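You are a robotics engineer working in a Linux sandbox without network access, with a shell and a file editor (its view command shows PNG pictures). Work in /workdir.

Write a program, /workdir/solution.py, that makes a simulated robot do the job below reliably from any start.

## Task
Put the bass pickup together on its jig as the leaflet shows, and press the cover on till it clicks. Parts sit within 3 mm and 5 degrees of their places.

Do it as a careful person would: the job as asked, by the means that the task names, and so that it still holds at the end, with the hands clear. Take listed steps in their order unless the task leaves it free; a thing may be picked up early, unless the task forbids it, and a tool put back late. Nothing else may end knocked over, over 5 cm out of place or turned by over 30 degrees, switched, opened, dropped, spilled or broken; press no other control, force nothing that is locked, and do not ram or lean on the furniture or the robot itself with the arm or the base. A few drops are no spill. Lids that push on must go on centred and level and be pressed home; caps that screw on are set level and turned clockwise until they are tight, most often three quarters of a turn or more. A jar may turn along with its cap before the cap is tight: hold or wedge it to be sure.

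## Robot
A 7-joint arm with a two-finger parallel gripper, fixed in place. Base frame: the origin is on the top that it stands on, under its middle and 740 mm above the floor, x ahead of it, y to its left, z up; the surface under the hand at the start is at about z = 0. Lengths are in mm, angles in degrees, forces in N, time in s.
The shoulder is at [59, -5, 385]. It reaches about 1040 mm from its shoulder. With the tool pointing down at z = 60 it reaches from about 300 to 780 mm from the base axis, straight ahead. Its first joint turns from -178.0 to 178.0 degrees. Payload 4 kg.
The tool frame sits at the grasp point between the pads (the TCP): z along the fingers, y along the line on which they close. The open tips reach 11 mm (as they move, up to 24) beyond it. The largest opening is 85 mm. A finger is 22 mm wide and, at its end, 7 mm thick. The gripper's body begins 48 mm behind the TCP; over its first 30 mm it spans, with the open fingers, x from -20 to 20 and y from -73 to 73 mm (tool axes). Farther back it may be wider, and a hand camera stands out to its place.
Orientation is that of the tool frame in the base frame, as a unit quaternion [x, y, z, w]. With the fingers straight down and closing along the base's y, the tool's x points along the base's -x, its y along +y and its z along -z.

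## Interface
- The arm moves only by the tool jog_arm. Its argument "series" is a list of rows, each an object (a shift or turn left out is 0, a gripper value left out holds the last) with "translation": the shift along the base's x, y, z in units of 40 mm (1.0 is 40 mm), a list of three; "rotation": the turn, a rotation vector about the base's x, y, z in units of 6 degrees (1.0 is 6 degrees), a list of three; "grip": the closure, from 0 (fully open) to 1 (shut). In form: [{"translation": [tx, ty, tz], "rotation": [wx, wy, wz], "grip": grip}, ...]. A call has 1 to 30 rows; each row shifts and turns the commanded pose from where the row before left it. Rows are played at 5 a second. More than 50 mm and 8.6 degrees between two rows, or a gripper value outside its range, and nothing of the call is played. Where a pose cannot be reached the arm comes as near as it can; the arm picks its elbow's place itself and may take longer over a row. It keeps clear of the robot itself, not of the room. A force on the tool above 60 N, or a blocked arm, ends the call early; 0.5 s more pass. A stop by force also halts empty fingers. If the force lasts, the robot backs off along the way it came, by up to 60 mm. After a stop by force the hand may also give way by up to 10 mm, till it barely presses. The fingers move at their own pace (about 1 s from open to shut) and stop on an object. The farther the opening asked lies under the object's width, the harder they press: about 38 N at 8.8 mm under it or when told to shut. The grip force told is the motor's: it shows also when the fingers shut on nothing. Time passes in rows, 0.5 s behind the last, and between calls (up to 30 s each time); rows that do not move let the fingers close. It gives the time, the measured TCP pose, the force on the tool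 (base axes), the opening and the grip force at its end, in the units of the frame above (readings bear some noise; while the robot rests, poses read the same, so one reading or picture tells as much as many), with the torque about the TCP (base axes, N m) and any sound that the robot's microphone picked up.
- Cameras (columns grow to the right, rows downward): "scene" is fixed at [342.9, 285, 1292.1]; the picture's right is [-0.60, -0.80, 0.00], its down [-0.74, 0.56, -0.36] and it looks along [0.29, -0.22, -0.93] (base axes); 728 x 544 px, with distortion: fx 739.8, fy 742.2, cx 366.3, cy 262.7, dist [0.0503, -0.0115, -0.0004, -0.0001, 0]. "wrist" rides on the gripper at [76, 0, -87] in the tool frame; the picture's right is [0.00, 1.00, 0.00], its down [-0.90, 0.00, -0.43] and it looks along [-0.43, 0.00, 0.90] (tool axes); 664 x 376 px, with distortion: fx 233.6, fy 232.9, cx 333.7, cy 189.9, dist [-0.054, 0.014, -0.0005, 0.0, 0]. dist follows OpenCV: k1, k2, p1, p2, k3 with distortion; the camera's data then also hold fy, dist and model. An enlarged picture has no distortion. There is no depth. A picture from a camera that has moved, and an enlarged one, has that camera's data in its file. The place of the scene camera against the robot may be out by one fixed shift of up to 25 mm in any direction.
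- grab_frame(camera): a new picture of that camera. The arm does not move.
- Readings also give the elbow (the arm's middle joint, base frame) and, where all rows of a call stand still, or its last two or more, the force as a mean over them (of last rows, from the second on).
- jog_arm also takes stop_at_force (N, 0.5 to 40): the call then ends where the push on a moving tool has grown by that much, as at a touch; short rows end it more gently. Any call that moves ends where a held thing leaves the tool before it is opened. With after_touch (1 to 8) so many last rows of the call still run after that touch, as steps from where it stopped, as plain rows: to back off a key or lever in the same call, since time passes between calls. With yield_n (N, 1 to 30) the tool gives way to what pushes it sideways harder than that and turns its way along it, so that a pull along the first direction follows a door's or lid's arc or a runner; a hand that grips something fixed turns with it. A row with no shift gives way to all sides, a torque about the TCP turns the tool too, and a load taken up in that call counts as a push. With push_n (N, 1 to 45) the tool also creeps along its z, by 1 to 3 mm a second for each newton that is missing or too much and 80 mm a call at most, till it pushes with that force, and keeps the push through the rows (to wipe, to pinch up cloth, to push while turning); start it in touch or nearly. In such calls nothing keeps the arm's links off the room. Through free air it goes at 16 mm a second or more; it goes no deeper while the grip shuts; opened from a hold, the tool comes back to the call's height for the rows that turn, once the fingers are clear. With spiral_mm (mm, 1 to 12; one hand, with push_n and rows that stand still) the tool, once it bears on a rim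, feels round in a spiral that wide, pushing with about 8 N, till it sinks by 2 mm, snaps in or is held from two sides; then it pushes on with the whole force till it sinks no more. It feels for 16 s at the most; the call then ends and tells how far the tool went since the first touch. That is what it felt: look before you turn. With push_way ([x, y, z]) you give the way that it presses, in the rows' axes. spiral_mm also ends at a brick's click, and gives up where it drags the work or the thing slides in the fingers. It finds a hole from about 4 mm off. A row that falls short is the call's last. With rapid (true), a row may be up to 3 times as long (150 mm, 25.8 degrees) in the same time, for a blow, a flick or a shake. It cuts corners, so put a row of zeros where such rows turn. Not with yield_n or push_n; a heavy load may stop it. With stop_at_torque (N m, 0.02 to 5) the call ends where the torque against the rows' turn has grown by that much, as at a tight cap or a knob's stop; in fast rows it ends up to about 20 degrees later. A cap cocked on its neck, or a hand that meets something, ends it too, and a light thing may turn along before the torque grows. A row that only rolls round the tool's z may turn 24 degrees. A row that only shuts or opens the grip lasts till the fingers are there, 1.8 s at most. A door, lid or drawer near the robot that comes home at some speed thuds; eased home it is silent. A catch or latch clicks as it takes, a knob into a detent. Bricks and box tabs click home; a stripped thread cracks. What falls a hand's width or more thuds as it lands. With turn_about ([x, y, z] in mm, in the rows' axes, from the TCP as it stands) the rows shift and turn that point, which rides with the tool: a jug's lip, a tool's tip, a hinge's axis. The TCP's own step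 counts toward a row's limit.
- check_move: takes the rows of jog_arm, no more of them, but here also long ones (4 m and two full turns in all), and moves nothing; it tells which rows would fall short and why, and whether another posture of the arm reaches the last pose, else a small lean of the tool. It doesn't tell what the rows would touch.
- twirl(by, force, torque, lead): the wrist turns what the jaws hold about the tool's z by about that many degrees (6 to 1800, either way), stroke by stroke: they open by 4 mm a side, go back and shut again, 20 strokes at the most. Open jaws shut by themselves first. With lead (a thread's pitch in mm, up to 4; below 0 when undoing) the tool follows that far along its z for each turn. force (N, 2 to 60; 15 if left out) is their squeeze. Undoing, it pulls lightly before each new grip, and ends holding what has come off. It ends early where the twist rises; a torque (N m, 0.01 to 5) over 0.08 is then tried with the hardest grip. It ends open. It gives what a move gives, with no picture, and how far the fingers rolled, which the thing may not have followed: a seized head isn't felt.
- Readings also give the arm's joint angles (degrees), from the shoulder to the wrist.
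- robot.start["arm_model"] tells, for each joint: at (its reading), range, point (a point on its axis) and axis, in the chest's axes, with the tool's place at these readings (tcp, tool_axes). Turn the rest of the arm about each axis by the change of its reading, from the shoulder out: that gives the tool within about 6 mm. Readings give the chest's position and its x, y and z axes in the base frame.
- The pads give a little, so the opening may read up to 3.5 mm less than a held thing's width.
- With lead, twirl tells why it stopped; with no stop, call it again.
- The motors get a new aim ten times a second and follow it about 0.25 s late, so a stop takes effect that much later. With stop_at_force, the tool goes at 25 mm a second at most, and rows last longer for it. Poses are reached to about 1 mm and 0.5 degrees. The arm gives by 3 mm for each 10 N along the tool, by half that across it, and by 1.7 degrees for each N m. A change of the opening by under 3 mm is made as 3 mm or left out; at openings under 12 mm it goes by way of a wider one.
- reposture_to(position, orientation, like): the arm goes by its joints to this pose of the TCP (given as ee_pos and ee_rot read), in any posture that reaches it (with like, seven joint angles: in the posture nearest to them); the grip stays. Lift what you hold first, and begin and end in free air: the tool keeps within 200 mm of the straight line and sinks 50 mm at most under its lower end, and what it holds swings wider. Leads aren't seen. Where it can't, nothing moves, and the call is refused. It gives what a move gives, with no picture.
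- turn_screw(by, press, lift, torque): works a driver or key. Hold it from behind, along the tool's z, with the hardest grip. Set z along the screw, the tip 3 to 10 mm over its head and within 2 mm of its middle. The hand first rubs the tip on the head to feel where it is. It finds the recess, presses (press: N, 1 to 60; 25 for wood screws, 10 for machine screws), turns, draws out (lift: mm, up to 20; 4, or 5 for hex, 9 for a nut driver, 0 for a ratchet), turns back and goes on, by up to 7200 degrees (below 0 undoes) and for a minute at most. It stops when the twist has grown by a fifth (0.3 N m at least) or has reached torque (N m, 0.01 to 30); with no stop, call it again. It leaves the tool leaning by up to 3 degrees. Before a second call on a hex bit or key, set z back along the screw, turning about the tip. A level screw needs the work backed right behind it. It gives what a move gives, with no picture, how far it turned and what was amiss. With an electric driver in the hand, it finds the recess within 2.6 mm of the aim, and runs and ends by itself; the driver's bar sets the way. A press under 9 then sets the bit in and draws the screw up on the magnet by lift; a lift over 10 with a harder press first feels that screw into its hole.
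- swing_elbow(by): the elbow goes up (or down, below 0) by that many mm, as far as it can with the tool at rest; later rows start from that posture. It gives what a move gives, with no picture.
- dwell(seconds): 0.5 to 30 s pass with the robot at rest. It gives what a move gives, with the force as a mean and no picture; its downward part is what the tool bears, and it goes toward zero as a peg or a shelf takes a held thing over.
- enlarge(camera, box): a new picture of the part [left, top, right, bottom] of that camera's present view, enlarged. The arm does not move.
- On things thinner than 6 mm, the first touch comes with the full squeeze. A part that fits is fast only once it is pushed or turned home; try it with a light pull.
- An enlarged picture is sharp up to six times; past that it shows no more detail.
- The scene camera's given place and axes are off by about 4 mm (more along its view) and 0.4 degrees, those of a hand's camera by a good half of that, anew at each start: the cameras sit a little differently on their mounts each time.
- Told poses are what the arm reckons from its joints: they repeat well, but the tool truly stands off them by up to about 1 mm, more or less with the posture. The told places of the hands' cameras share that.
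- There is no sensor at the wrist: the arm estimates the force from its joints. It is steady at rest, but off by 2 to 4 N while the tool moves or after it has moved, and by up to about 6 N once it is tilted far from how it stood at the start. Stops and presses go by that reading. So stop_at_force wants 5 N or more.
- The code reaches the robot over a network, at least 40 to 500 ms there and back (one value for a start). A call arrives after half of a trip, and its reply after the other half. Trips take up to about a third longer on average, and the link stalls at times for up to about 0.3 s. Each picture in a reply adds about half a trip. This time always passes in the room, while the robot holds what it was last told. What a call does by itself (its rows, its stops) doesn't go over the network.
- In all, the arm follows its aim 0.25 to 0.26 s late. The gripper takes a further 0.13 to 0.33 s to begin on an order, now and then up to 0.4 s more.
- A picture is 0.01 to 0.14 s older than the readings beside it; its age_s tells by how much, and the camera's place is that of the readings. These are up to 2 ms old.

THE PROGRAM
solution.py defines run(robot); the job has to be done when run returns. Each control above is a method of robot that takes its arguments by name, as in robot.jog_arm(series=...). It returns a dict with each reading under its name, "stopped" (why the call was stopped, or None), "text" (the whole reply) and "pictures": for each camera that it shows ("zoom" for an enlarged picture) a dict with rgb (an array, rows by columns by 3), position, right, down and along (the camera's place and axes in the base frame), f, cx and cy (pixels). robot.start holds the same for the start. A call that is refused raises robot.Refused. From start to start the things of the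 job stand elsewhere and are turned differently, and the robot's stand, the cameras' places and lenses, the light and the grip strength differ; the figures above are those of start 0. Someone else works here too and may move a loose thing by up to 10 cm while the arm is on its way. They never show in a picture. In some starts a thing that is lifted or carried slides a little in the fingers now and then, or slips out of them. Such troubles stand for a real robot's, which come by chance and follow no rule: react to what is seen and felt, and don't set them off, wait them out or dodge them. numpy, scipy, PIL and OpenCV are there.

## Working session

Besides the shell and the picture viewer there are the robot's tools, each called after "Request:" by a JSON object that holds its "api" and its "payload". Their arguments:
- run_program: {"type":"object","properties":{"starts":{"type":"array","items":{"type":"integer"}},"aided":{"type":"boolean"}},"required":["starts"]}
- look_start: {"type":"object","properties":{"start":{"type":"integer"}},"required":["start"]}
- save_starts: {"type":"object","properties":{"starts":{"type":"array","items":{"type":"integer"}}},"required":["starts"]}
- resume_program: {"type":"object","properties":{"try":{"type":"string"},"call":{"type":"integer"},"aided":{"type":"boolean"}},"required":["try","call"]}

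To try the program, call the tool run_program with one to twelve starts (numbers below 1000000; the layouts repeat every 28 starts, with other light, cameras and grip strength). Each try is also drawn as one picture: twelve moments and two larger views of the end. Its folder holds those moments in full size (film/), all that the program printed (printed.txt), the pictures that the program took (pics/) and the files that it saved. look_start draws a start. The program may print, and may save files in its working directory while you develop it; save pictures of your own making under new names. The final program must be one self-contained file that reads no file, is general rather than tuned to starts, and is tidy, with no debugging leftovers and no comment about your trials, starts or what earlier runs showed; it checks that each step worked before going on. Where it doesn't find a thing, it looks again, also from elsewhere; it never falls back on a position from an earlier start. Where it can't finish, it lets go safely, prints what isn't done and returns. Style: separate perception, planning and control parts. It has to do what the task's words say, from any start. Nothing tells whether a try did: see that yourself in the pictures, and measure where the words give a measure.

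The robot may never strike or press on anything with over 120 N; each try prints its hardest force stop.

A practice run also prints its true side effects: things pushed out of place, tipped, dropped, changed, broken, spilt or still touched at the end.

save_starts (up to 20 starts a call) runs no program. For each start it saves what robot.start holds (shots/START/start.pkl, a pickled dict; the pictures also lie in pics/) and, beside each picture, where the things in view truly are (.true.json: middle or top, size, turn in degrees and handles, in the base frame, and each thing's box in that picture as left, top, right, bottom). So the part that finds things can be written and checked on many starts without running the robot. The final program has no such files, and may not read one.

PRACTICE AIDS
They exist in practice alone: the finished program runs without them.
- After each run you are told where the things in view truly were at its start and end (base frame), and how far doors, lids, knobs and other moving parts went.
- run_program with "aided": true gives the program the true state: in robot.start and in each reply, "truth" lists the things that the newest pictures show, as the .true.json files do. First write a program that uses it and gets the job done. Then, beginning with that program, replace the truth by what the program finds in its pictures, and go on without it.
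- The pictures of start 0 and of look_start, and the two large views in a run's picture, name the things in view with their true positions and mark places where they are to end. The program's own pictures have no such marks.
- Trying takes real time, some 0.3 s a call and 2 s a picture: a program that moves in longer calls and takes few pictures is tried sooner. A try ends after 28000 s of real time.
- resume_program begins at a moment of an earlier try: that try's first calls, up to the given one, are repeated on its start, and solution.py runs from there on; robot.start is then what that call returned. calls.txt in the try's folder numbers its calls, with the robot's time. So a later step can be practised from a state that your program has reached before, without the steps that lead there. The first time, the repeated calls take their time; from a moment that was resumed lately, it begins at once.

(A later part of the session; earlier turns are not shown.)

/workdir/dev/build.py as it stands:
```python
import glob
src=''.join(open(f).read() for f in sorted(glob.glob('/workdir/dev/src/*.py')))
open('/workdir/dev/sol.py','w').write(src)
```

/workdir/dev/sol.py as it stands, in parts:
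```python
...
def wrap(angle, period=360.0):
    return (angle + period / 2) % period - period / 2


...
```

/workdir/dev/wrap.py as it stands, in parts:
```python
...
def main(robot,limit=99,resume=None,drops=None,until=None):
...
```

```bash
cd /workdir && cat dev/src/70_bench.py dev/src/80_job.py; cat dev/ed.py dev/rp.py dev/show.py
```

```text
# ======================================================================================
# The job: what lies where
# ======================================================================================

PARTS = {PLATE: 1, COIL: 1, COVER: 1, BAR: 2, POLE: 4}
HIGH = 390.0
STANDING = (4, 4, 0.4, 0.1, 0.1, 0.1)
IN_PLAY = (0.3, 0.3, 0.005, 0.001, 0.001, 0.3)


class Bench:
    """Keeps track of the things on the table, and takes the hand among them."""

    def __init__(self, arm, eyes):
        self.arm, self.eyes = arm, eyes
        self.built = []      # the jig and what has been put on it, in order
        self.fixtures = []   # the leaflet and the holders
        self.loose = []      # parts still to be fetched
        self.ghosts = []     # what seemed to be a part and was none at a closer look
        self.mat = []        # places where the bare mat was seen

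    @property
    def jig(self):
        return self.built[0]

    @property
    def things(self):
        return self.built + self.fixtures + self.loose

    def solids(self, without=None):
        return solids_of(thing for thing in self.things if thing is not without) + [TABLE]

    def go(self, goal, carried=()):
        load = hand_load(self.arm.gap) + list(carried)
        self.arm.raise_elbow()
        self.arm.move(route(self.arm.aim, goal, load, self.solids()), step=20.0 if carried else 36.0)

    def go_over(self, goal):
        self.go(raised_clear(goal, hand_load(self.arm.gap), self.solids()))

    def explore(self):
        self.arm.move([raised(self.arm.aim, max(HIGH - self.arm.aim[2, 3], 0))])
        bearing = polar(self.arm.aim)[1]
        self.arm.unwind(from_polar(450, bearing, HIGH))
        self.go(from_polar(480, 0.6 * bearing, HIGH, pitch=10))
        self.eyes.calibrate()
        self._find_jig(0.6 * bearing)
        self._find_leaflet()
        self.survey()
        self.jig.pose = levelled(self.jig.pose)
        station = raised_clear(viewpoint(self.jig.middle, 110), hand_load(FULL_OPENING), self.solids())
        self.measure_work(self.look_round(self.jig.bounds(5), station), self.jig, [])

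    def _find_jig(self, bearing):
        for radius, swing in itertools.product((480, 600), (0, -45, 45, -90, 90)):
            self.go(from_polar(radius, bearing + swing, HIGH, pitch=10))
            view = self.eyes.wide()
            self.built = find_things(TopView([view], view.eye, 560, cell=3.0), [view], JIG, 1)
            if self.built:
                return
        raise Trouble("the jig was not found")

    def _find_leaflet(self):
        radius, bearing = polar(self.jig.pose)[:2]
        views = []
        for shift in (-40, 60, -160):
            self.go(from_polar(min(radius + shift, 620), bearing, HIGH, pitch=10))
            views.append(self.eyes.wide())
            self.fixtures = find_leaflet(TopView(views, self.jig.middle, 520, cell=3.0), views)
            if self.fixtures:
                return
        raise Trouble("the leaflet was not found, so the arm can't keep clear of it")

    def missing(self, shape):
        return PARTS[shape] - sum(thing.kind is shape for thing in self.things)

    def free_spots(self, near):
        """Places on the mat with much room round them, the roomiest and nearest first."""
        solids = solids_of(self.things)
        rooms = [clearance([(pose(spot), box(1, 1, (0, 30)))], solids, 80.0) for spot in self.mat]
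        costs = [np.linalg.norm(spot - near) / 10 - room for spot, room in zip(self.mat, rooms)]
        return [self.mat[index] for index in np.argsort(costs)[:40] if rooms[index] > 30]

    def survey(self):
        """Looks over the whole work area, and again from its sides while a part is missing."""
        bearing = polar(self.jig.pose)[1]
        centre, views = from_polar(540, bearing, 0)[:3, 3], []
        self.ghosts = []
        for swing in (0, -22, 22):
            stations = [viewpoint(from_polar(radius, bearing + swing, 0)[:3, 3], 230)
                        for radius in (260, 410, 560, 710)]
            if distance(self.arm.aim, stations[0]) > distance(self.arm.aim, stations[-1]):
                stations.reverse()
            for station in stations:
                self.go_over(station)
                views.append(self.eyes.wide())
            if swing == 0:
                self.loose = []
                self._note_mat(TopView(views, centre, 440), bearing)
            if len(self.built) == 1:
                self.built = [fit(self.jig, views_of(self.jig, views), LYING_FLAT, 5.0)]
            self._find_parts(views, centre, 440)
            if not any(self.missing(shape) for shape in PARTS):
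                return

    def _note_mat(self, top, bearing):
        ring = np.vstack([circle(0, radius, 16)[0] for radius in (20, 45, 70)])
        spots = [from_polar(radius, bearing + swing, 0)[:3, 3]
                 for radius in range(330, 700, 30) for swing in range(-32, 33, 4)]
        self.mat = [spot for spot in spots
                    if top.share(spot + ring, "mat", "black", "cream", "brass", "steel") > 0.9
                    and top.share(spot + ring, "mat") > 0.6]

    def search(self, place):
        """Looks for what is missing round a place, and then on the whole table."""
        radius, bearing = polar(pose(place))[:2]
        around = place * (1, 1, 0) + corners(box(60, 60, (0, 40)))
        views = []
        for side in (-1, 1, 0):
            aside = from_polar(radius, bearing + np.degrees(side * 80 / radius), 0)
            self.go_over(viewpoint(aside[:3, 3], 160))
            views += [self.eyes.wide(), self.eyes.close(around)]
        self._find_parts(views, place, 190)
        if any(self.missing(shape) for shape in PARTS):
            self.survey()

    def _find_parts(self, views, centre, half_size):
        top, work = TopView(views, centre, half_size), TopView(views, self.jig.middle, 130)
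        for shape in (REST, BLOCK):
            if not any(thing.shape is shape for thing in self.fixtures):
                self.fixtures += find_things(top, views, shape, 1, self.things)
        on_work = {round(thing.bounds()[:, 2].max()) for thing in self.built if thing.shape is not POLE}
        for shape in (PLATE, COIL, COVER, BAR):
            for area, levels in ((top, (RAIL_TOP, 0) if shape is BAR else (0,)), (work, on_work)):
                if self.missing(shape):
                    self.loose += find_things(area, views, shape, self.missing(shape),
                                              self.things + self.ghosts, levels)
        above = sorted(on_work | {REST_TOP, RAIL_TOP})
        for fallen, levels in ((False, [0]), (True, [0] + above), (False, above)):
            if self.missing(POLE):
                self._confirm_poles(pole_hints(views, centre, half_size - 20, self.things, levels, fallen))

    def _confirm_poles(self, hints):
        for hint in [hint for hint in hints if not overlaps(hint, self.ghosts)][:8]:
            if self.missing(POLE) and not overlaps(hint, self.things):
                if not self.eyes.faces(hint.middle):
                    self.go_over(viewpoint(hint.middle, 170))
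                spread = STANDING if hint.shape is POLE else LYING_FLAT
                pole = fit(hint, [self.eyes.close(hint.bounds(12))], spread, 4.0)
                if pole.match > 0.45:
                    self.loose.append(pole)

    def screens(self, without=None):
        """What hides edges: the other things, and the pockets, whose rims mislead."""
        pockets = [(thing.pose, box(36, 19, (0, KEEPER_TOP + 0.5)))
                   for thing in self.built if thing.shape is PLATE]
        return solids_of(thing for thing in self.things if thing is not without) + pockets

    def look_round(self, points, tool):
        """Close views of the points from both sides of a pose, and last from the pose itself."""
        sides = side_views(tool, hand_load(self.arm.gap), self.solids())
        views = []
        for station in sorted(sides, key=lambda side: distance(side, self.arm.aim)) + [tool]:
            self.go(station)
            views.append(self.eyes.close(points))
        return views

    def look_again(self, part, tool):
        """Measures a loose part from close by; gives None if it is no longer there."""
        views, others = self.look_round(part.bounds(10), tool), self.screens(without=part)
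        if part.shape is POLE:
            seen = fit(part, views, (4, 4, 1.5, 0.1, 0.1, 0.1), 4.0, hiders=others)
        else:
            guesses = [part, Thing(part.shape, levelled(part.pose))] + other_way_up(part)
            seen = best_fit(guesses, views, LYING_ANYHOW, 4.0, 0.85, hiders=others)
            if seen.match < 0.7:
                leaning = leaning_fit(seen, views, 4.0, others)
                seen = leaning if leaning.match > seen.match + 0.1 else seen
            seen = plainest(seen, views, others)
        latest = fit(seen, views[-1:], IN_PLAY, 1.0, hiders=others)
        return seen if min(seen.match, latest.match + 0.1) > GOOD_MATCH else None

    def measure_work(self, views, base, hiders):
        """Moves the jig and all that is on it to where close views show them, and then the
        part `base` by the little play that it has."""
        depth = 1.5 if distance(views[0].pose, views[-1].pose) > 20 else 0.01
        motion, match = fit_motion(self.built, views, (2, 2, depth, 0.001, 0.001, 0.5), 3.0, hiders=hiders)
        if match < 0.4:
            return
        for thing in self.built:
            thing.pose = motion @ thing.pose
        if base is not self.jig:
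            others = solids_of(thing for thing in self.built if thing is not base)
            motion, match = fit_motion([base], views, IN_PLAY, 1.0, hiders=hiders + others)
            if match > GOOD_MATCH:
                for thing in self.built[self.built.index(base):]:
                    thing.pose = motion @ thing.pose


# ======================================================================================
# The job: the steps of the leaflet
# ======================================================================================

@dataclass(frozen=True)
class Step:
    """A part and its seat on something that is already built. Heights count from the seat."""

    title: str
    shape: Shape
    base: Shape
    place: tuple
    entry: float      # where the part first meets what guides it
    ledge: float      # what the fingertips come down on
    play: float       # sideways, within which the part is aimed


COIL_TOP = BAR_HEIGHT + COIL_HEIGHT
STEPS = [
    Step("base plate on the jig", PLATE, JIG, (0, 0, JIG_TOP), PIN_TOP, 0.0, 0.8),
    *[Step(f"ferrite bar {number}", BAR, PLATE, (0, y, PLATE_THICKNESS), 4.0, 4.0, 0.35)
      for number, y in enumerate((-POCKET_OFFSET, POCKET_OFFSET), 1)],
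    Step("coil on its posts", COIL, PLATE, (0, 0, PLATE_THICKNESS + BAR_HEIGHT), 7.0, 0.0, 0.5),
    *[Step(f"pole piece {number}", POLE, COIL, (x, 0, -BAR_HEIGHT), COIL_TOP, COIL_TOP, 0.4)
      for number, x in enumerate(POLE_PLACES, 1)],
    Step("cover pressed on", COVER, COIL, (0, 0, -BAR_HEIGHT), POLE_LENGTH, 0.0, 0.5),
]
ATTEMPTS = 12


class Job:
    def __init__(self, robot):
        self.arm = Arm(robot)
        self.eyes = Eyes(robot, self.arm)
        self.bench = Bench(self.arm, self.eyes)
        self.to_do = list(STEPS)
        self.grasp = None    # how the hand holds a part
        self.held = None     # that part, with its pose in the tool frame
        self.misses = 0      # grasps that failed in this step

    def base(self, step):
        return next(thing for thing in self.bench.built if thing.shape is step.base)

    def seat(self, step):
        return self.base(step).pose @ pose(step.place)

    def assemble(self):
        self.bench.explore()
        while self.to_do:
            self.install(self.to_do[0])
            self.to_do.pop(0)

    def install(self, step):
        """Brings a part to its seat, and takes it up again wherever it ends until it sits there."""
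        self.misses, self.arm.heard_click = 0, False
        for _ in range(ATTEMPTS):
            try:
                self.fetch(step)
                if self.grasp.end is None or not self.set_in(step):
                    self.park()
            except Trouble as trouble:
                print(f"{step.title}: {trouble}")
                self.put_by()
            part = self.let_go()
            if part and distance(part.pose, self.seat(step)) < 50 and self.check(step):
                return
            if not part:
                self.bench.survey()
            elif self.bench.missing(step.shape):
                self.bench.search(part.middle)
        raise Trouble(f"{step.title} failed again and again")

    def choose(self, step):
        """The best grasp that the arm can reach: straight to the seat, else by a free spot."""
        bench = self.bench
        parts = [part for part in bench.loose if part.kind is step.shape]
        direct = sorted((grasp for part in parts
                         for grasp in seating_grasps(part, self.seat(step), bench.solids(part))),
                        key=lambda grasp: grasp.cost)
        detours = (grasp for part in parts
                   for grasp in parking_grasps(part, bench.free_spots(part.middle), bench.solids(part)))
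        reachable = filter(self.can_reach, itertools.chain(direct[:6], detours))
        options = list(itertools.islice(reachable, 2 * self.misses + 1))
        if not options:
            raise Trouble(f"there is no way to take a {step.shape.name}")
        return options[-1]

    def can_reach(self, grasp):
        way = route(self.arm.aim, grasp.tool(APPROACH), hand_load(FULL_OPENING), self.bench.solids())
        return self.arm.can_reach(way[1:-3:max(len(way) // 8, 1)] + way[-2:] + [grasp.tool()])

    def find_grasp(self, step):
        """Goes to a part and measures it there; plans anew if it is not where it was seen."""
        for _ in range(5):
            self.arm.raise_elbow()
            grasp = self.choose(step)
            part = grasp.part
            seen = self.bench.look_again(part, grasp.tool(APPROACH))
            if seen is None:
                self.bench.loose.remove(part)
                self.bench.ghosts.append(part)
                self.bench.search(part.middle)
                continue
            same = (seen.shape is part.shape and distance(seen.pose, part.pose) < 4
                    and angle_between(seen.pose, part.pose) < 6)
            part.shape, part.pose = seen.shape, seen.pose
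            if same:
                return grasp
        raise Trouble(f"no {step.shape.name} stays where it is seen")

    def fetch(self, step):
        arm, grasp = self.arm, self.find_grasp(step)
        part, grip, up = grasp.part, grasp.grip, grasp.part.pose[:3, 2]
        self.misses += 1
        arm.open_to(grasp.opening)
        arm.home_in(grasp.tool(part.shape.size[2] - min(grip.tip_heights) + 5), up, 0.7)
        if arm.feel(grasp.tool(), up) > 2.0:
            raise Trouble("the fingers met something on their way down")
        arm.shut()
        self.grasp, self.held = grasp, grasp.held(arm.tool)
        self.bench.loose.remove(part)
        if not grip.width - 1.5 < arm.gap < grip.width + (1.5 if grasp.end is not None else 4):
            arm.open_to(grasp.opening)
            raise Trouble(f"the fingers did not close well on the {part.shape.name}")
        self.misses -= 1
        arm.rise(32)

    def look_at_hold(self, step):
        """Measures the part in the hand and the work under it in the same pictures."""
        part = Thing(step.shape, self.arm.tool @ self.held.pose)
        both = np.vstack([part.bounds(8), Thing(step.shape, self.seat(step)).bounds(8)])
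        near = both[apply(inverse(self.arm.tool), both)[:, 0] > 0]
        near = np.vstack([near + 14 * self.arm.tool[:3, 0], near - 18 * self.arm.tool[:3, 0]])
        views = [self.eyes.close(np.vstack([both, self.base(step).bounds()])), self.eyes.close(near)]
        tool = views[0].tool
        part = fit_in_hand(self.held, tool, views)
        self.held = Thing(part.shape, inverse(tool) @ part.pose, part.match)
        self.bench.measure_work(views, self.base(step), part.solids)

    def set_in(self, step):
        """Lowers the held part into its seat; tells whether it went all the way down."""
        arm = self.arm

        def tool_at(height):
            return self.seat(step) @ flat_pose(0, 0, height, self.grasp.end) @ inverse(self.held.pose)

        for _ in range(3):
            self.bench.go(tool_at(step.entry + 8), self.held.solids)
            self.look_at_hold(step)
            arm.home_in(tool_at(step.entry + 2.5), EZ, step.play)
            tips = apply(inverse(self.held.pose), pad_corners(self.grasp.grip.width))[:, 2].min()
            left = arm.feel(tool_at(max(step.ledge - tips, 0.0) - 1.5), EZ) - 1.5
            if step.shape is COVER and left < 5:
                for force in (30, 42):
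                    arm.press(force, 3)
                    if arm.heard_click:
                        return True
            elif left < (5 if step.shape is POLE else 1.3):
                return True
            arm.rise(tool_at(step.entry + 8)[2, 3] - arm.tool[2, 3])
        return False

    def park(self):
        """Sets the held part down on a free spot, so that it can be taken afresh."""
        spots = self.bench.free_spots(self.arm.tool[:3, 3])
        tool = parking_pose(self.held, self.grasp.grip, spots, self.bench.solids())
        if tool is None:
            raise Trouble("there is no free spot to set the part down")
        self.bench.go(raised(tool, 22), self.held.solids)
        self.arm.home_in(raised(tool, 8), EZ, 1.5)
        self.arm.feel(raised(tool, -1.5), EZ)

    def put_by(self):
        """After a trouble: sets down what the fingers still hold, if that can be done."""
        if self.held and self.arm.closure == 1 and self.arm.gap > 3:
            with contextlib.suppress(Trouble):
                self.arm.rise(15)
                self.park()

    def let_go(self):
        """Opens the hand and takes it up; gives the part where the hand had it last."""
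        part = self.held and Thing(self.held.shape, self.arm.tool @ self.held.pose)
        if part:
            self.arm.open_to(self.grasp.grip.openings[-1])
        self.held = self.grasp = None
        self.arm.rise(APPROACH)
        self.arm.open_to(FULL_OPENING)
        return part

    def inspect(self, step):
        """Measures the work and what lies at the step's seat."""
        bench, part = self.bench, Thing(step.shape, self.seat(step))
        station = self.arm.aim
        if distance(station, part.pose) > 110 or not self.eyes.faces(part.middle):
            station = viewpoint(part.middle, part.pose[2, 3] + 85)
        station = raised_clear(station, hand_load(FULL_OPENING), bench.solids() + part.solids, 14.0)
        views = bench.look_round(np.vstack([part.bounds(14), self.base(step).bounds()]), station)
        bench.measure_work(views, self.base(step), part.solids)
        seat, hiders = self.seat(step), bench.screens() if step.shape is not COVER else []
        if step.shape is POLE:
            guesses = [Thing(POLE, raised(seat, height)) for height in (0, 4, 9)]
            return best_fit(guesses, views, (0.5, 0.5, 4, 0.1, 0.1, 0.1), 3.0, 0.65, hiders=hiders)
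        return fit(Thing(step.shape, seat), views, (2, 2, 2, 2, 2, 2), 4.0, seat[:3, :3], hiders)

    def check(self, step):
        """Looks whether the part sits in its place. If it lies askew there, it counts as loose."""
        for _ in range(2):
            part, seat = self.inspect(step), self.seat(step)
            off = np.abs(part.bounds() - Thing(step.shape, seat).bounds()).max(0)
            in_line = part.match > 0.5 and np.hypot(*off[:2]) < 2.0
            if step.shape is not POLE or not in_line or off[2] < 1.5:
                break
            self.push_down(part, seat)
        if step.shape is COVER:
            seated = self.arm.heard_click and in_line and off[2] < 2.0
        else:
            seated = in_line and off[2] < (1.5 if step.shape is POLE else 1.2)
        if seated:
            self.bench.built.append(Thing(step.shape, levelled(part.pose, seat[2, 3])))
        elif part.match > 0.8:
            self.bench.loose.append(part)
        return seated

    def push_down(self, pole, seat):
        """Pushes a pole piece that stands high in its hole home with the shut fingertips."""
        ends = [seat @ pose(POLE_LENGTH * EZ, turn((0, 0, end)) @ DOWN) @ pose(-tip_reach(0) * EZ)
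                for end in ACROSS]
        tool = min(ends, key=lambda end: angle_between(end, self.arm.aim))
        self.arm.shut()
        self.bench.go(raised(tool, pole.pose[2, 3] - seat[2, 3] + 20))
        self.arm.home_in(raised(tool, pole.pose[2, 3] - seat[2, 3] + 4), EZ, 1.0)
        self.arm.feel(raised(tool, -1.5), EZ)
        self.let_go()

    def withdraw(self):
        """Leaves the hand empty and well clear of the work."""
        self.put_by()
        with contextlib.suppress(Trouble):
            self.let_go()
            self.arm.rise(max(200 - self.arm.tool[2, 3], 0))


def run(robot):
    job = Job(robot)
    try:
        job.assemble()
    except (Trouble, robot.Refused) as trouble:
        print(f"Stopped: {trouble}. Not done: {', '.join(step.title for step in job.to_do)}.")
    job.withdraw()
import os
D='/workdir/dev/src/'
def _f(f): return D+[x for x in os.listdir(D) if x.startswith(str(f))][0]
def sub(f,a,b):
    f=_f(f); s=open(f).read(); assert s.count(a)==1,(f,a,s.count(a)); open(f,'w').write(s.replace(a,b))
def between(f,a,b,new):
    f=_f(f); s=open(f).read(); i=s.index(a); j=s.index(b,i) if b else len(s); open(f,'w').write(s[:i]+new+s[j:])
import sys,pickle,glob,time; sys.path.insert(0,'/workdir/dev')
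import build
from wrap import *
from mont import mont,lab
def load(run):
    d=glob.glob(f'/workdir/runs/{run}*')[0]
    st,calls=pickle.load(open(d+'/rec.pkl','rb'))
    class A: pass
    a=A(); r=A(); r.start=st; r.grab_frame=lambda camera: st if 'pictures' in st and 'wrist' in st['pictures'] else calls[0][2]; a.tool=pose(st['ee_pos'],Rotation.from_quat(st['ee_rot']).as_matrix()); a.gap=85.2
    eyes=Eyes(r,a); V={}
    if os.path.exists(d+'/mount.npy'): eyes.mount=np.load(d+'/mount.npy')
    for i,(n,k,r) in enumerate(calls,1):
        if not isinstance(r,dict): continue
        if n in('grab_frame','enlarge'):
            v=eyes._view(list(r['pictures'].values())[0]); v.gap=a.gap; v.kind=n; v.truth=r.get('truth'); v.eyes=eyes; V[i]=v
        elif 'ee_pos' in r: a.tool=pose(r['ee_pos'],Rotation.from_quat(r['ee_rot']).as_matrix()); a.gap=r['finger_gap']
    T=list({(t['name'],tuple(t['centre'])):t for c in calls if isinstance(c[2],dict) for t in c[2].get('truth',[])}.values())
    return V,T,calls
def draw(v,things,hiders=(),text='',scale=1):
    im=cv2.resize(np.clip(v.rgb,0,255).astype(np.uint8),None,fx=scale,fy=scale,interpolation=cv2.INTER_CUBIC)
    for t in things:
        e=find_edges(v,[t],0.7,list(hiders)+solids_of(o for o in things if o is not t))
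        if not e: continue
        good=e.found&(np.abs(e.misfit())<0.22+0.55*e.grain)
        for p,g in zip((v.pixels(v.local(e.points))+.5)*scale-.5,good): cv2.circle(im,(int(p[0]*16),int(p[1]*16)),14,(0,255,0) if g else (255,0,255),-1,cv2.LINE_AA,4)
    return lab(im,text)
import sys; sys.path.insert(0,'/workdir/dev')
from rp import *
run=sys.argv[1]; V,T,calls=load(run); F=pickle.load(open(glob.glob(f'/workdir/runs/{run}*')[0]+'/fits.pkl','rb'))
ims=[]
for a in sys.argv[2:]:
    i,_,b=a.rstrip('r').partition(':'); b=b or i; i=int(i); best={}; v=V[i]; v.rgb=(np.clip(v.rgb,0,255)/255)**.7*255
    last={}
    for c,th,h in F:
        k=(len(th),th[0][0])
        if c==int(b) and not a.endswith('r') and h>=best.get(k,0): last[k]=th; best[k]=h
    ims.append(draw(v,[Thing(SH[n],p) for th in last.values() for n,p in th],text=a))
mont(ims,'/workdir/v/a.png',cols=min(3,len(ims)) if len(ims)!=4 else 2)
```

```bash
cd /workdir && python3 dev/build.py && cat > solution.py <<'E'
import sys; sys.path.insert(0,'/workdir/dev')
import wrap
def run(robot): wrap.main(robot, limit=8)
E
```

```text
(no output)
```

Request:
{"api": "run_program", "payload": {"starts": [2,6,0,5], "aided": true}}

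```text
start 2: the program ran to its end; ended at 1316 s after 916 calls; force stops 1, the hardest at 60 N; side effects: none; picture: runs/018_start2/film.png
truly, at the start (base frame, mm): pickup base plate middle [688.0, 2.0, 9.0], turned 128.0 degrees; ferrite bar middle [835.0, 26.0, 18.0], turned -174.0 degrees; ferrite bar middle [831.0, 66.0, 18.0], turned -174.0 degrees; pole piece middle [393.0, 28.0, 13.0], turned -28.0 degrees; pole piece middle [556.0, 66.0, 13.0], turned -69.0 degrees; pole piece middle [509.0, -192.0, 13.0], turned -126.0 degrees; pole piece middle [421.0, -208.0, 13.0], turned 153.0 degrees; wound coil middle [584.0, -36.0, 7.0], turned 167.0 degrees; pickup cover middle [383.0, -119.0, 12.0], turned 170.0 degrees; leaflet middle [684.0, -345.0, 133.0], turned -174.0 degrees; drilled block middle [482.0, 58.0, 7.0], turned 173.0 degrees
truly, at the end (base frame, mm): pickup base plate middle [645.0, -140.0, 29.0], turned -180.0 degrees; ferrite bar middle [664.0, 70.0, 4.0], turned -174.0 degrees; ferrite bar middle [645.0, -128.0, 26.0], turned -180.0 degrees; pole piece middle [393.0, 28.0, 13.0], turned -28.0 degrees; pole piece middle [556.0, 66.0, 13.0], turned -69.0 degrees; pole piece middle [509.0, -192.0, 13.0], turned -126.0 degrees; pole piece middle [421.0, -208.0, 13.0], turned 153.0 degrees; wound coil middle [645.0, -141.0, 36.0], turned -180.0 degrees; pickup cover middle [383.0, -119.0, 12.0], turned 170.0 degrees; leaflet middle [684.0, -345.0, 133.0], turned -174.0 degrees; parts rest middle [837.0, 11.0, 8.0], turned -174.0 degrees; drilled block middle [482.0, 58.0, 7.0], turned 173.0 degrees
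ferrite bar 1: the arm was stopped on its way (stopped in row 2: the force on the tool passed its limit at 60 N (the readings are from after the stop); the commanded pose is now the measured one)
Stopped: coil on its posts failed again and again. Not done: coil on its posts, pole piece 1, pole piece 2, pole piece 3, pole piece 4, cover pressed on.

start 6: the program ran to its end; ended at 1548 s after 1082 calls; force stops 2, the hardest at 68 N; side effects: none; picture: runs/018_start6/film.png
truly, at the start (base frame, mm): pickup base plate middle [727.0, 35.0, 13.0], turned -27.0 degrees; ferrite bar middle [840.0, 31.0, 18.0], turned 179.0 degrees; ferrite bar middle [840.0, 71.0, 18.0], turned 179.0 degrees; pole piece middle [440.0, 133.0, 13.0], turned 135.0 degrees; pole piece middle [328.0, -73.0, 13.0], turned 177.0 degrees; pole piece middle [516.0, -10.0, 13.0], turned -22.0 degrees; pole piece middle [608.0, 132.0, 13.0], turned 100.0 degrees; wound coil middle [635.0, 27.0, 7.0], turned -110.0 degrees; pickup cover middle [425.0, -66.0, 12.0], turned -63.0 degrees; drilled block middle [465.0, 75.0, 7.0], turned 180.0 degrees; parts rest middle [839.0, 16.0, 8.0], turned 179.0 degrees; leaflet middle [699.0, -302.0, 133.0], turned -170.0 degrees
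truly, at the end (base frame, mm): pickup base plate middle [646.0, -90.0, 29.0], turned 0.0 degrees; pole piece middle [674.0, -90.0, 35.0], turned 125.0 degrees; pole piece middle [617.0, -90.0, 35.0], turned -169.0 degrees; pole piece middle [636.0, -90.0, 35.0], turned -21.0 degrees; pole piece middle [655.0, -90.0, 35.0], turned 77.0 degrees; wound coil middle [645.0, -90.0, 37.0], turned 180.0 degrees; pickup cover middle [646.0, -90.0, 34.0], turned 0.0 degrees; leaflet middle [699.0, -302.0, 133.0], turned -170.0 degrees; parts rest middle [839.0, 16.0, 8.0], turned 179.0 degrees; drilled block middle [465.0, 75.0, 7.0], turned 180.0 degrees
base plate on the jig: the part slipped out of the fingers
ferrite bar 1: the part slipped out of the fingers
ferrite bar 1: the arm was stopped on its way (stopped in row 2: the force on the tool passed its limit at 68 N (the readings are from after the stop); the commanded pose is now the measured one)
ferrite bar 1: the part slipped out of the fingers
ferrite bar 1: the arm was stopped on its way (stopped in row 2: the arm was blocked; the commanded pose is now the measured one)
ferrite bar 1: the arm was stopped on its way (stopped in row 2: the force on the tool passed its limit at 63 N (the readings are from after the stop); the commanded pose is now the measured one)
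ferrite bar 1: the arm was stopped on its way (stopped in row 2: the arm was blocked; the commanded pose is now the measured one)
ferrite bar 1: the arm was stopped on its way (stopped in row 2: the arm was blocked; the commanded pose is now the measured one)

start 0: the program ran to its end; ended at 1218 s after 732 calls; force stops 0; side effects: pk magnet1 on the floor; picture: runs/018_start0/film.png
truly, at the start (base frame, mm): pickup base plate middle [704.0, 116.0, 12.0], turned 52.0 degrees; ferrite bar middle [808.0, 67.0, 18.0], turned 179.0 degrees; ferrite bar middle [808.0, 107.0, 18.0], turned 179.0 degrees; pole piece middle [439.0, -30.0, 13.0], turned 9.0 degrees; pole piece middle [615.0, 53.0, 13.0], turned -152.0 degrees; pole piece middle [541.0, -165.0, 13.0], turned 51.0 degrees; pole piece middle [680.0, -141.0, 13.0], turned 152.0 degrees; wound coil middle [569.0, 40.0, 7.0], turned 77.0 degrees; pickup cover middle [385.0, -136.0, 12.0], turned 32.0 degrees; leaflet middle [670.0, -332.0, 133.0], turned -174.0 degrees
truly, at the end (base frame, mm): pickup base plate middle [645.0, -90.0, 29.0], turned 0.0 degrees; ferrite bar middle [645.0, -102.0, 26.0], turned 0.0 degrees; ferrite bar middle [874.0, 261.0, -736.0], turned 159.0 degrees; pole piece middle [439.0, -30.0, 13.0], turned 9.0 degrees; pole piece middle [615.0, 53.0, 13.0], turned -152.0 degrees; pole piece middle [541.0, -165.0, 13.0], turned 51.0 degrees; pole piece middle [680.0, -141.0, 13.0], turned 152.0 degrees; wound coil middle [569.0, 40.0, 7.0], turned 77.0 degrees; pickup cover middle [385.0, -136.0, 12.0], turned 32.0 degrees; drilled block middle [465.0, 75.0, 7.0], turned 180.0 degrees; black pickup middle [105.0, -175.0, 13.0], turned -178.0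 degrees; cream pickup middle [25.0, -170.0, 13.0], turned 175.0 degrees
base plate on the jig: the part slipped out of the fingers
ferrite bar 1: the fingers did not close well on the ferrite bar
ferrite bar 1: the part slipped out of the fingers
ferrite bar 1: the part slipped out of the fingers
ferrite bar 2: there is no way to take a ferrite bar
ferrite bar 2: there is no way to take a ferrite bar
ferrite bar 2: there is no way to take a ferrite bar
ferrite bar 2: there is no way to take a ferrite bar
ferrite bar 2: there is no way to take a ferrite bar

start 5: the program ran to its end; ended at 1890 s after 1194 calls; force stops 0; side effects: none; picture: runs/018_start5/film.png
truly, at the start (base frame, mm): pickup base plate middle [400.0, -419.0, 9.0], turned 54.0 degrees; ferrite bar middle [491.0, -486.0, 18.0], turned 136.0 degrees; ferrite bar middle [519.0, -457.0, 18.0], turned 136.0 degrees; pole piece middle [295.0, -399.0, 13.0], turned 143.0 degrees; pole piece middle [168.0, -214.0, 13.0], turned -28.0 degrees; pole piece middle [461.0, -347.0, 13.0], turned 126.0 degrees; pole piece middle [124.0, -239.0, 13.0], turned 160.0 degrees; wound coil middle [326.0, -330.0, 7.0], turned -43.0 degrees; pickup cover middle [25.0, -280.0, 12.0], turned -46.0 degrees; drilled block middle [240.0, -205.0, 7.0], turned 135.0 degrees; leaflet middle [163.0, -607.0, 133.0], turned 144.0 degrees; parts rest middle [480.0, -496.0, 8.0], turned 136.0 degrees
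truly, at the end (base frame, mm): pickup base plate middle [251.0, -449.0, 29.0], turned 135.0 degrees; pole piece middle [258.0, -456.0, 35.0], turned 146.0 degrees; pole piece middle [232.0, -429.0, 35.0], turned -11.0 degrees; pole piece middle [272.0, -469.0, 35.0], turned 124.0 degrees; pole piece middle [245.0, -442.0, 35.0], turned -168.0 degrees; wound coil middle [252.0, -449.0, 37.0], turned -45.0 degrees; pickup cover middle [251.0, -449.0, 34.0], turned -45.0 degrees; leaflet middle [163.0, -607.0, 133.0], turned 144.0 degrees; parts rest middle [480.0, -496.0, 8.0], turned 136.0 degrees; drilled block middle [240.0, -205.0, 7.0], turned 135.0 degrees
ferrite bar 1: no ferrite bar stays where it is seen
ferrite bar 1: no ferrite bar stays where it is seen
ferrite bar 2: there is no way to take a ferrite bar
ferrite bar 2: no ferrite bar stays where it is seen
ferrite bar 2: no ferrite bar stays where it is seen
ferrite bar 2: the fingers did not close well on the ferrite bar
```

```bash
cd /workdir && cut -c1-200 runs/018_start2/log.txt | head -90
```

```text
  5   13 calibrate match 0.98 [-0.49 -0.86 -0.62] r[-0.2 -0.1  0.3]
 24   54 survey mat 80 jig(644,-139,0 t0 m0.97) leaf(673,-249,0 t62 m0.90) part(836,10,0 t0 m0.59) dril(481,58,0 t0 m0.93) base(687,1,0 t0 m0.98) coil(583,-36,0 t0 m0.70) cove(381,-118,0 t0 m0.98) fer
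 30   63 ===== base plate on the jig
 31   63 choose base plate grip 0 end -180 cost 1.8 open 17 polar [628.   0.  27. -52.   0.   0.]
 37   74 look_again base plate [687.7   1.6  -0.1] y128 t0.0 m0.91 | e[-0.3 -0.4 -6.1] y0 t0 [0.0, 17.0] mv 0.3
 43   82 feel -0.1 off [-0.6  0. ] F [0.1, 0.2, -0.6]
 45   85 shut gap 12.9 force 32.1
 49   91 look_at_hold m0.89 d[-0.1 -0.1 -0.1] r[ 0.   0.5 -0. ] | exy [-1.  1.] foot 34.0 vs [34.0, 52.0] t0
 53   97 feel 1.6 off [0.6 0.4] F [-0.5, -0.2, 3.0]
 64  113 inspect m0.96 [0.5  0.1  0.01] r[-0.1 -0.  -0.1]
 64  113 check True pla[20, 37]
 64  113 ===== ferrite bar 1
 65  113 choose ferrite bar grip 0 end 0 cost 1.8 open 22 polar [771.   2.  44.   4.  -0.  10.]
 69  120 look_again ferrite bar [834.5  25.1  13.8] y6 t0.0 m0.99 | e[-0.5 -0.9 -0.2] y-0 t0 [14.0, 22.0] mv 0.6
 75  129 feel 0.2 off [0.3 0.3] F [-0.3, 0.6, 0.1]
 77  132 shut gap 9.9 force 31.8
 81  139 look_at_hold m0.99 d[0.2 0.4 0.1] r[ 0.1  0.4 -0.1] | exy [-1.8  1. ] foot 34.6 vs [35.0, 44.0] t1
 91  153 EVENT jog_arm stopped in row 4: the force on the tool changed by | [640.6, -151.6, 56.1] 
 91  153 feel 5.1 off [0.3 0.1] F [0.5, 0.8, 1.6]
 95  156 look_at_hold m0.97 d[-0.   0.1 -0. ] r[ 0.   0.3 -0.1] | exy [-0.5  1. ] foot 33.8 vs [34.0, 42.0] t1
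 99  163 EVENT jog_arm stopped in row 4: the force on the tool changed by | [641.6, -151.6, 56.1] 
 99  163 feel 5.1 off [0.8 0. ] F [-0.3, -1.1, 1.1]
103  167 look_at_hold m0.99 d[ 0.  0. -0.] r[ 0.   0.2 -0.1] | exy [-0.7  1.1] foot 33.8 vs [34.0, 42.0] t1
113  181 EVENT jog_arm stopped in row 4: the force on the tool changed by | [641.6, -151.9, 56.1] 
113  181 feel 5.1 off [ 0.9 -0.3] F [-0.8, -0.4, -0.2]
119  193 feel 1.3 off [ 0.5 -0.1] F [-0.7, -0.5, 2.6]
119  193 park [597.   7.  30.  -0.  -0.  10.]
133  210 search [657.  69.   4.] -> ferrite bar [656.6  69.3   0. ] y6 t2.2 m0.96 | e[-0.4 -0.6  0. ] y-1 t0 [0.0, 8.0]
134  210 choose ferrite bar grip 0 end 0 cost 0.8 open 22 polar [601.   7.  29.  -0.  -2.   0.]
140  224 look_again ferrite bar [656.4  69.   -0.6] y7 t3.3 m0.96 | e[-0.6 -0.8 -0.6] y-0 t0 [0.0, 8.0] mv 0.7
146  233 feel -0.2 off [-0.1 -0.3] F [0.3, 0.4, 0.8]
148  236 shut gap 9.9 force 31.7
152  243 look_at_hold m0.89 d[-3.2  0.3 -2.8] r[ -0.1 -23.3   0.2] | exy [-4.2  0.9] foot 25.9 vs [34.0, 43.0] t4
162  257 feel 1.2 off [ 1.2 -0.4] F [-0.9, -2.8, 3.4]
173  273 inspect m0.69 [ 4.61 -0.82  2.04] r[ 0.  -0.1  0.2]
173  273 check False pla[20, 37] bar[22, 32]
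182  284 search [ 646. -153.   31.] -> ferrite bar [ 649.6 -152.3   23.6] y0 t4.2 m0.83 | e[-0.6 -0.1  0.6] y0 t2 [22.0, 32.0]
183  284 choose ferrite bar grip 0 end 0 cost 3.2 open 22 polar [776.   5.  42.   2.   1.  14.]
189  297 look_again ferrite bar [830.6  65.   13.7] y6 t0.0 m0.97 | e[-0.4 -1.  -0.3] y-0 t0 [14.0, 22.0] mv 2.3
195  306 feel -0.4 off [-0.1 -0.3] F [-0.9, -1.3, 0.8]
197  309 shut gap 9.9 force 31.8
201  317 look_at_hold m0.85 d[ 0.  -0.  -0.1] r[-0.1  0.4  0.2] | exy [-0.7  0.3] foot 34.1 vs [35.0, 43.0] t1
211  331 EVENT jog_arm stopped in row 3: the force on the tool changed by | [644.3, -152.9, 60.9] 
211  331 feel 9.7 off [-1.8 -0.9] F [-1.0, -1.0, 2.2]
215  334 look_at_hold m0.93 d[-3.1  0.   2.1] r[ -0.  -11.7   0. ] | exy [-4.7  0.3] foot 25.3 vs [33.0, 44.0] t3
219  341 EVENT jog_arm stopped in row 5: the force on the tool changed by | [642.7, -152.5, 60.7] 
219  341 feel 6.4 off [ 0.2 -0.5] F [0.8, -1.2, 2.8]
223  345 look_at_hold m0.97 d[ 7.4 -0.1 -5.3] r[-0.  -5.6  0. ] | exy [3.6 0.9] foot 39.3 vs [37.0, 47.0] t2
232  357 EVENT jog_arm stopped in row 2: the force on the tool passed its | [632.6, -152.3, 52.2] 
232  357 PRINT ferrite bar 1: the arm was stopped on its way (stopped in row 2: the force on the tool passed its limit at 60 N (the readings are from after the stop); the commanded pose is now the mea
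238  369 feel 4.7 off [-0.   0.2] F [-1.6, -1.5, 6.4]
238  369 park [592.   7.  30.  -0.  -0.  31.]
252  387 search [656.  69.   9.] -> ferrite bar [653.8  68.9   7.1] y6 t4.5 m0.82 | e[-1.1 -0.4 -0.9] y0 t0 [8.0, 16.0]
253  387 choose ferrite bar grip 0 end 0 cost 0.0 open 22 polar [598.   6.  36.  -0.   4.  -1.]
259  398 look_again ferrite bar [654.   68.4   7.4] y6 t0.0 m0.79 | e[-1.  -0.6 -0.6] y0 t0 [8.0, 16.0] mv 0.6
265  407 feel 0.3 off [-0.1  0.2] F [-0.6, -0.8, 1.0]
267  410 shut gap 9.9 force 31.8
271  417 look_at_hold m0.86 d[-0.2  0.2 -0.1] r[ 0.  -0.1  0.3] | exy [-1.   0.9] foot 34.8 vs [35.0, 43.0] t0
281  431 EVENT jog_arm stopped in row 4: the force on the tool changed by | [644.8, -152.4, 53.9] 
281  431 feel 4.7 off [ 0.2 -0.1] F [-0.3, -1.0, 0.7]
285  434 look_at_hold m0.93 d[ 0.  -0.  -0.1] r[ 0.  -0.2  0.2] | exy [-1.4  0.7] foot 33.6 vs [35.0, 43.0] t0
289  441 EVENT jog_arm stopped in row 4: the force on the tool changed by | [644.8, -152.2, 53.8] 
289  441 feel 4.6 off [ 0.7 -0.1] F [-0.6, -1.5, 2.2]
293  444 look_at_hold m0.90 d[ 0.  0. -0.] r[0.  0.1 0. ] | exy [-1.1  1.1] foot 33.7 vs [35.0, 43.0] t0
300  454 feel 2.5 off [ 0.7 -0.2] F [0.2, -0.5, 3.8]
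311  469 inspect m0.99 [ 0.82 -0.47 -0.16] r[ 0.5  0.1 -0.6]
311  469 check True pla[20, 37] bar[22, 32]
311  469 ===== ferrite bar 2
312  469 choose ferrite bar grip 0 end 0 cost 3.2 open 22 polar [615. -14.  53.  14.  -3.   3.]
318  478 look_again ferrite bar [ 645.3 -153.6   20.6] y-3 t3.8 m0.87 | e[-0.4 -1.6 -2.4] y-3 t2 [22.0, 32.0] mv 5.4
319  478 choose ferrite bar grip 1 end None cost 5.6 open 22 polar [605. -15.  51.  12.  -0.   1.]
325  488 look_again ferrite bar [ 645.2 -153.3   20. ] y-3 t8.6 m0.91 | e[-0.2 -1.6 -3.1] y-3 t2 [22.0, 32.0] mv 0.7
331  498 feel -0.5 off [-0.1  0.8] F [-0.4, -0.9, 1.7]
333  500 shut gap 10.3 force 32.2
339  512 EVENT jog_arm stopped in row 3: the force on the tool changed by | [654.6, 69.0, 38.4] 
339  512 feel 9.7 off [0.5 0.6] F [-1.3, -0.7, 1.6]
339  512 park [599.   7.  38.  -0.  -0.   4.]
353  530 search [656.  69.  12.] -> ferrite bar [656.7  69.7   8.5] y7 t2.8 m0.89 | e[-0.4 -0.1  0.5] y0 t0 [8.0, 16.0]
354  530 choose ferrite bar grip 0 end 0 cost 0.0 open 22 polar [601.   7.  37.   0.  -3.   0.]
360  542 look_again ferrite bar [656.6  69.5   7.9] y7 t0.0 m0.85 | e[-0.4 -0.5 -0.1] y0 t0 [8.0, 16.0] mv 0.7
369  554 feel -0.2 off [0.1 0.1] F [-0.4, -2.3, 1.3]
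371  557 shut gap 9.9 force 31.5
375  564 look_at_hold m0.87 d[ 8.8 -0.2 -1.6] r[-0.1 15.9 -0.1] | exy [8.  0.3] foot 28.5 vs [34.0, 42.0] t0
382  574 EVENT jog_arm stopped in row 3: the force on the tool changed by | [642.7, -129.4, 52.4] 
382  574 feel 1.2 off [-0.8  0. ] F [-1.4, -0.6, 2.3]
393  590 inspect m0.49 [-0.29  0.27  0.29] r[-0.8  2.1  0.1]
393  590 check False pla[20, 37] bar[22, 32]
402  600 search [ 645. -129.   28.] -> ferrite bar [ 635.  -128.5   23.7] y1 t2.8 m0.89 | e[-0.9 -0.7  0.7] y1 t2 [22.0, 32.0]
403  600 choose ferrite bar grip 0 end 0 cost 2.4 open 22 polar [590. -13.  52.  13.   2.  -2.]
409  612 look_again ferrite bar [ 635.1 -129.    23.1] y0 t1.9 m0.99 | e[-0.8 -1.   0.1] y0 t2 [22.0, 32.0] mv 0.7
```

```bash
cd /workdir && python3 dev/show.py 018_start2 80:81 81 151:152 152 374:375 375 && grep -E "feel|look_at_hold|check|=====" runs/016_start2/log.txt | cut -c1-170 | head -30
```

```text
 42    79 feel -0.3 off [-0.2 -0.2 -0.3] F [0.4, -0.6, -0.5] gap 17.5
 48    88 look_at_hold held [-0.43  0.   26.93] r[-0. -0.  0.] truth: dxy [-0.9  1. ] foot 34.8 vs [35.0, 53.0] tilt 0
 52    94 feel 1.2 off [ 0.1 -0.3  1.2] F [-2.7, -0.4, 5.0] gap 12.9
 63   110 check True pla[20.0, 37.0]
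 76   129 feel 0.5 off [-0.2  0.1  0.5] F [0.1, -0.2, 1.1] gap 21.7
 82   137 look_at_hold held [-1.    0.45 30.71] r[ 0.  -9.8  0.2] truth: dxy [-1.4  0.7] foot 31.9 vs [33.0, 41.0] tilt 1
 92   150 feel 1.0 off [ 0.3 -0.2  1. ] F [-0.3, -1.1, 2.8] gap 9.9
103   165 check True pla[20.0, 37.0] bar[22.0, 30.0]
119   189 feel -0.2 off [ 0.3 -0.1 -0.2] F [0.6, -0.3, 0.8] gap 21.7
125   197 look_at_hold held [-8.8   0.03 29.12] r[ -0.1 -16.1   0.3] truth: dxy [-0.2  0.9] foot 31.4 vs [32.0, 40.0] tilt 0
135   211 feel 1.6 off [ 0.4 -0.1  1.6] F [1.0, -0.6, 2.4] gap 9.9
146   226 check False pla[20.0, 37.0] bar[22.0, 30.0] bar[22.0, 30.0]
159   244 feel -0.7 off [ 0.2 -0.3 -0.8] F [0.2, -0.6, 0.9] gap 21.7
165   251 look_at_hold held [-0.33 -0.36 29.86] r[-0.  -5.4 -0.1] truth: dxy [ 0.5 -0.2] foot 32.7 vs [31.0, 44.0] tilt 5
172   261 feel 3.5 off [0.6 0.1 3.5] F [1.1, -0.5, 2.4] gap 9.9
175   262 look_at_hold held [-0.34 -0.24 29.85] r[-0.1 -5.8  0.1] truth: dxy [0.5 0.8] foot 33.5 vs [32.0, 45.0] tilt 5
185   276 feel 3.5 off [1.1 0.1 3.5] F [1.0, -1.7, 1.8] gap 9.9
188   277 look_at_hold held [-0.52 -0.23 29.77] r[-0.1 -6.3  0.1] truth: dxy [0.6 0.7] foot 33.4 vs [32.0, 44.0] tilt 4
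198   291 feel 4.7 off [ 0.3 -0.1  4.7] F [-0.8, -0.3, 0.7] gap 9.9
210   307 check False pla[20.0, 37.0] bar[22.0, 30.0] bar[20.0, 28.0]
232   337 feel -0.2 off [ 0.2  0.1 -0.2] F [0.5, -0.2, 0.8] gap 22.4
238   343 look_at_hold held [-0.08 -0.06 28.95] r[-0.   0.5  0.1] truth: dxy [-1.1  0.5] foot 34.6 vs [34.0, 43.0] tilt 179
248   357 feel 1.9 off [0.4 0.1 1.9] F [-1.3, 0.7, 2.0] gap 9.9
259   372 check True pla[20.0, 37.0] bar[22.0, 30.0] bar[22.0, 30.0]
279   400 feel 0.1 off [ 0.2 -0.5  0.1] F [-0.2, 0.5, 0.0] gap 52.4
285   408 look_at_hold held [-0.79  0.08 26.9 ] r[-0.  -0.4  0. ] truth: dxy [-0.8  0.9] foot 45.2 vs [45.0, 60.0] tilt 0
292   418 feel 1.5 off [ 0.  -0.   1.5] F [-0.5, 0.8, 3.3] gap 31.9
303   433 check True pla[20.0, 37.0] bar[22.0, 30.0] bar[22.0, 30.0] coi[30.0, 44.0]
319   457 feel -0.3 off [ 0.4  0.1 -0.3] F [0.0, -0.3, 1.6] gap 25.8
325   465 look_at_hold held [-0.42  0.   42.72] r[-0.  -0.2 -0. ] truth: dxy [-0.4  0.2] foot 50.7 vs [51.0, 77.0] tilt 0
```

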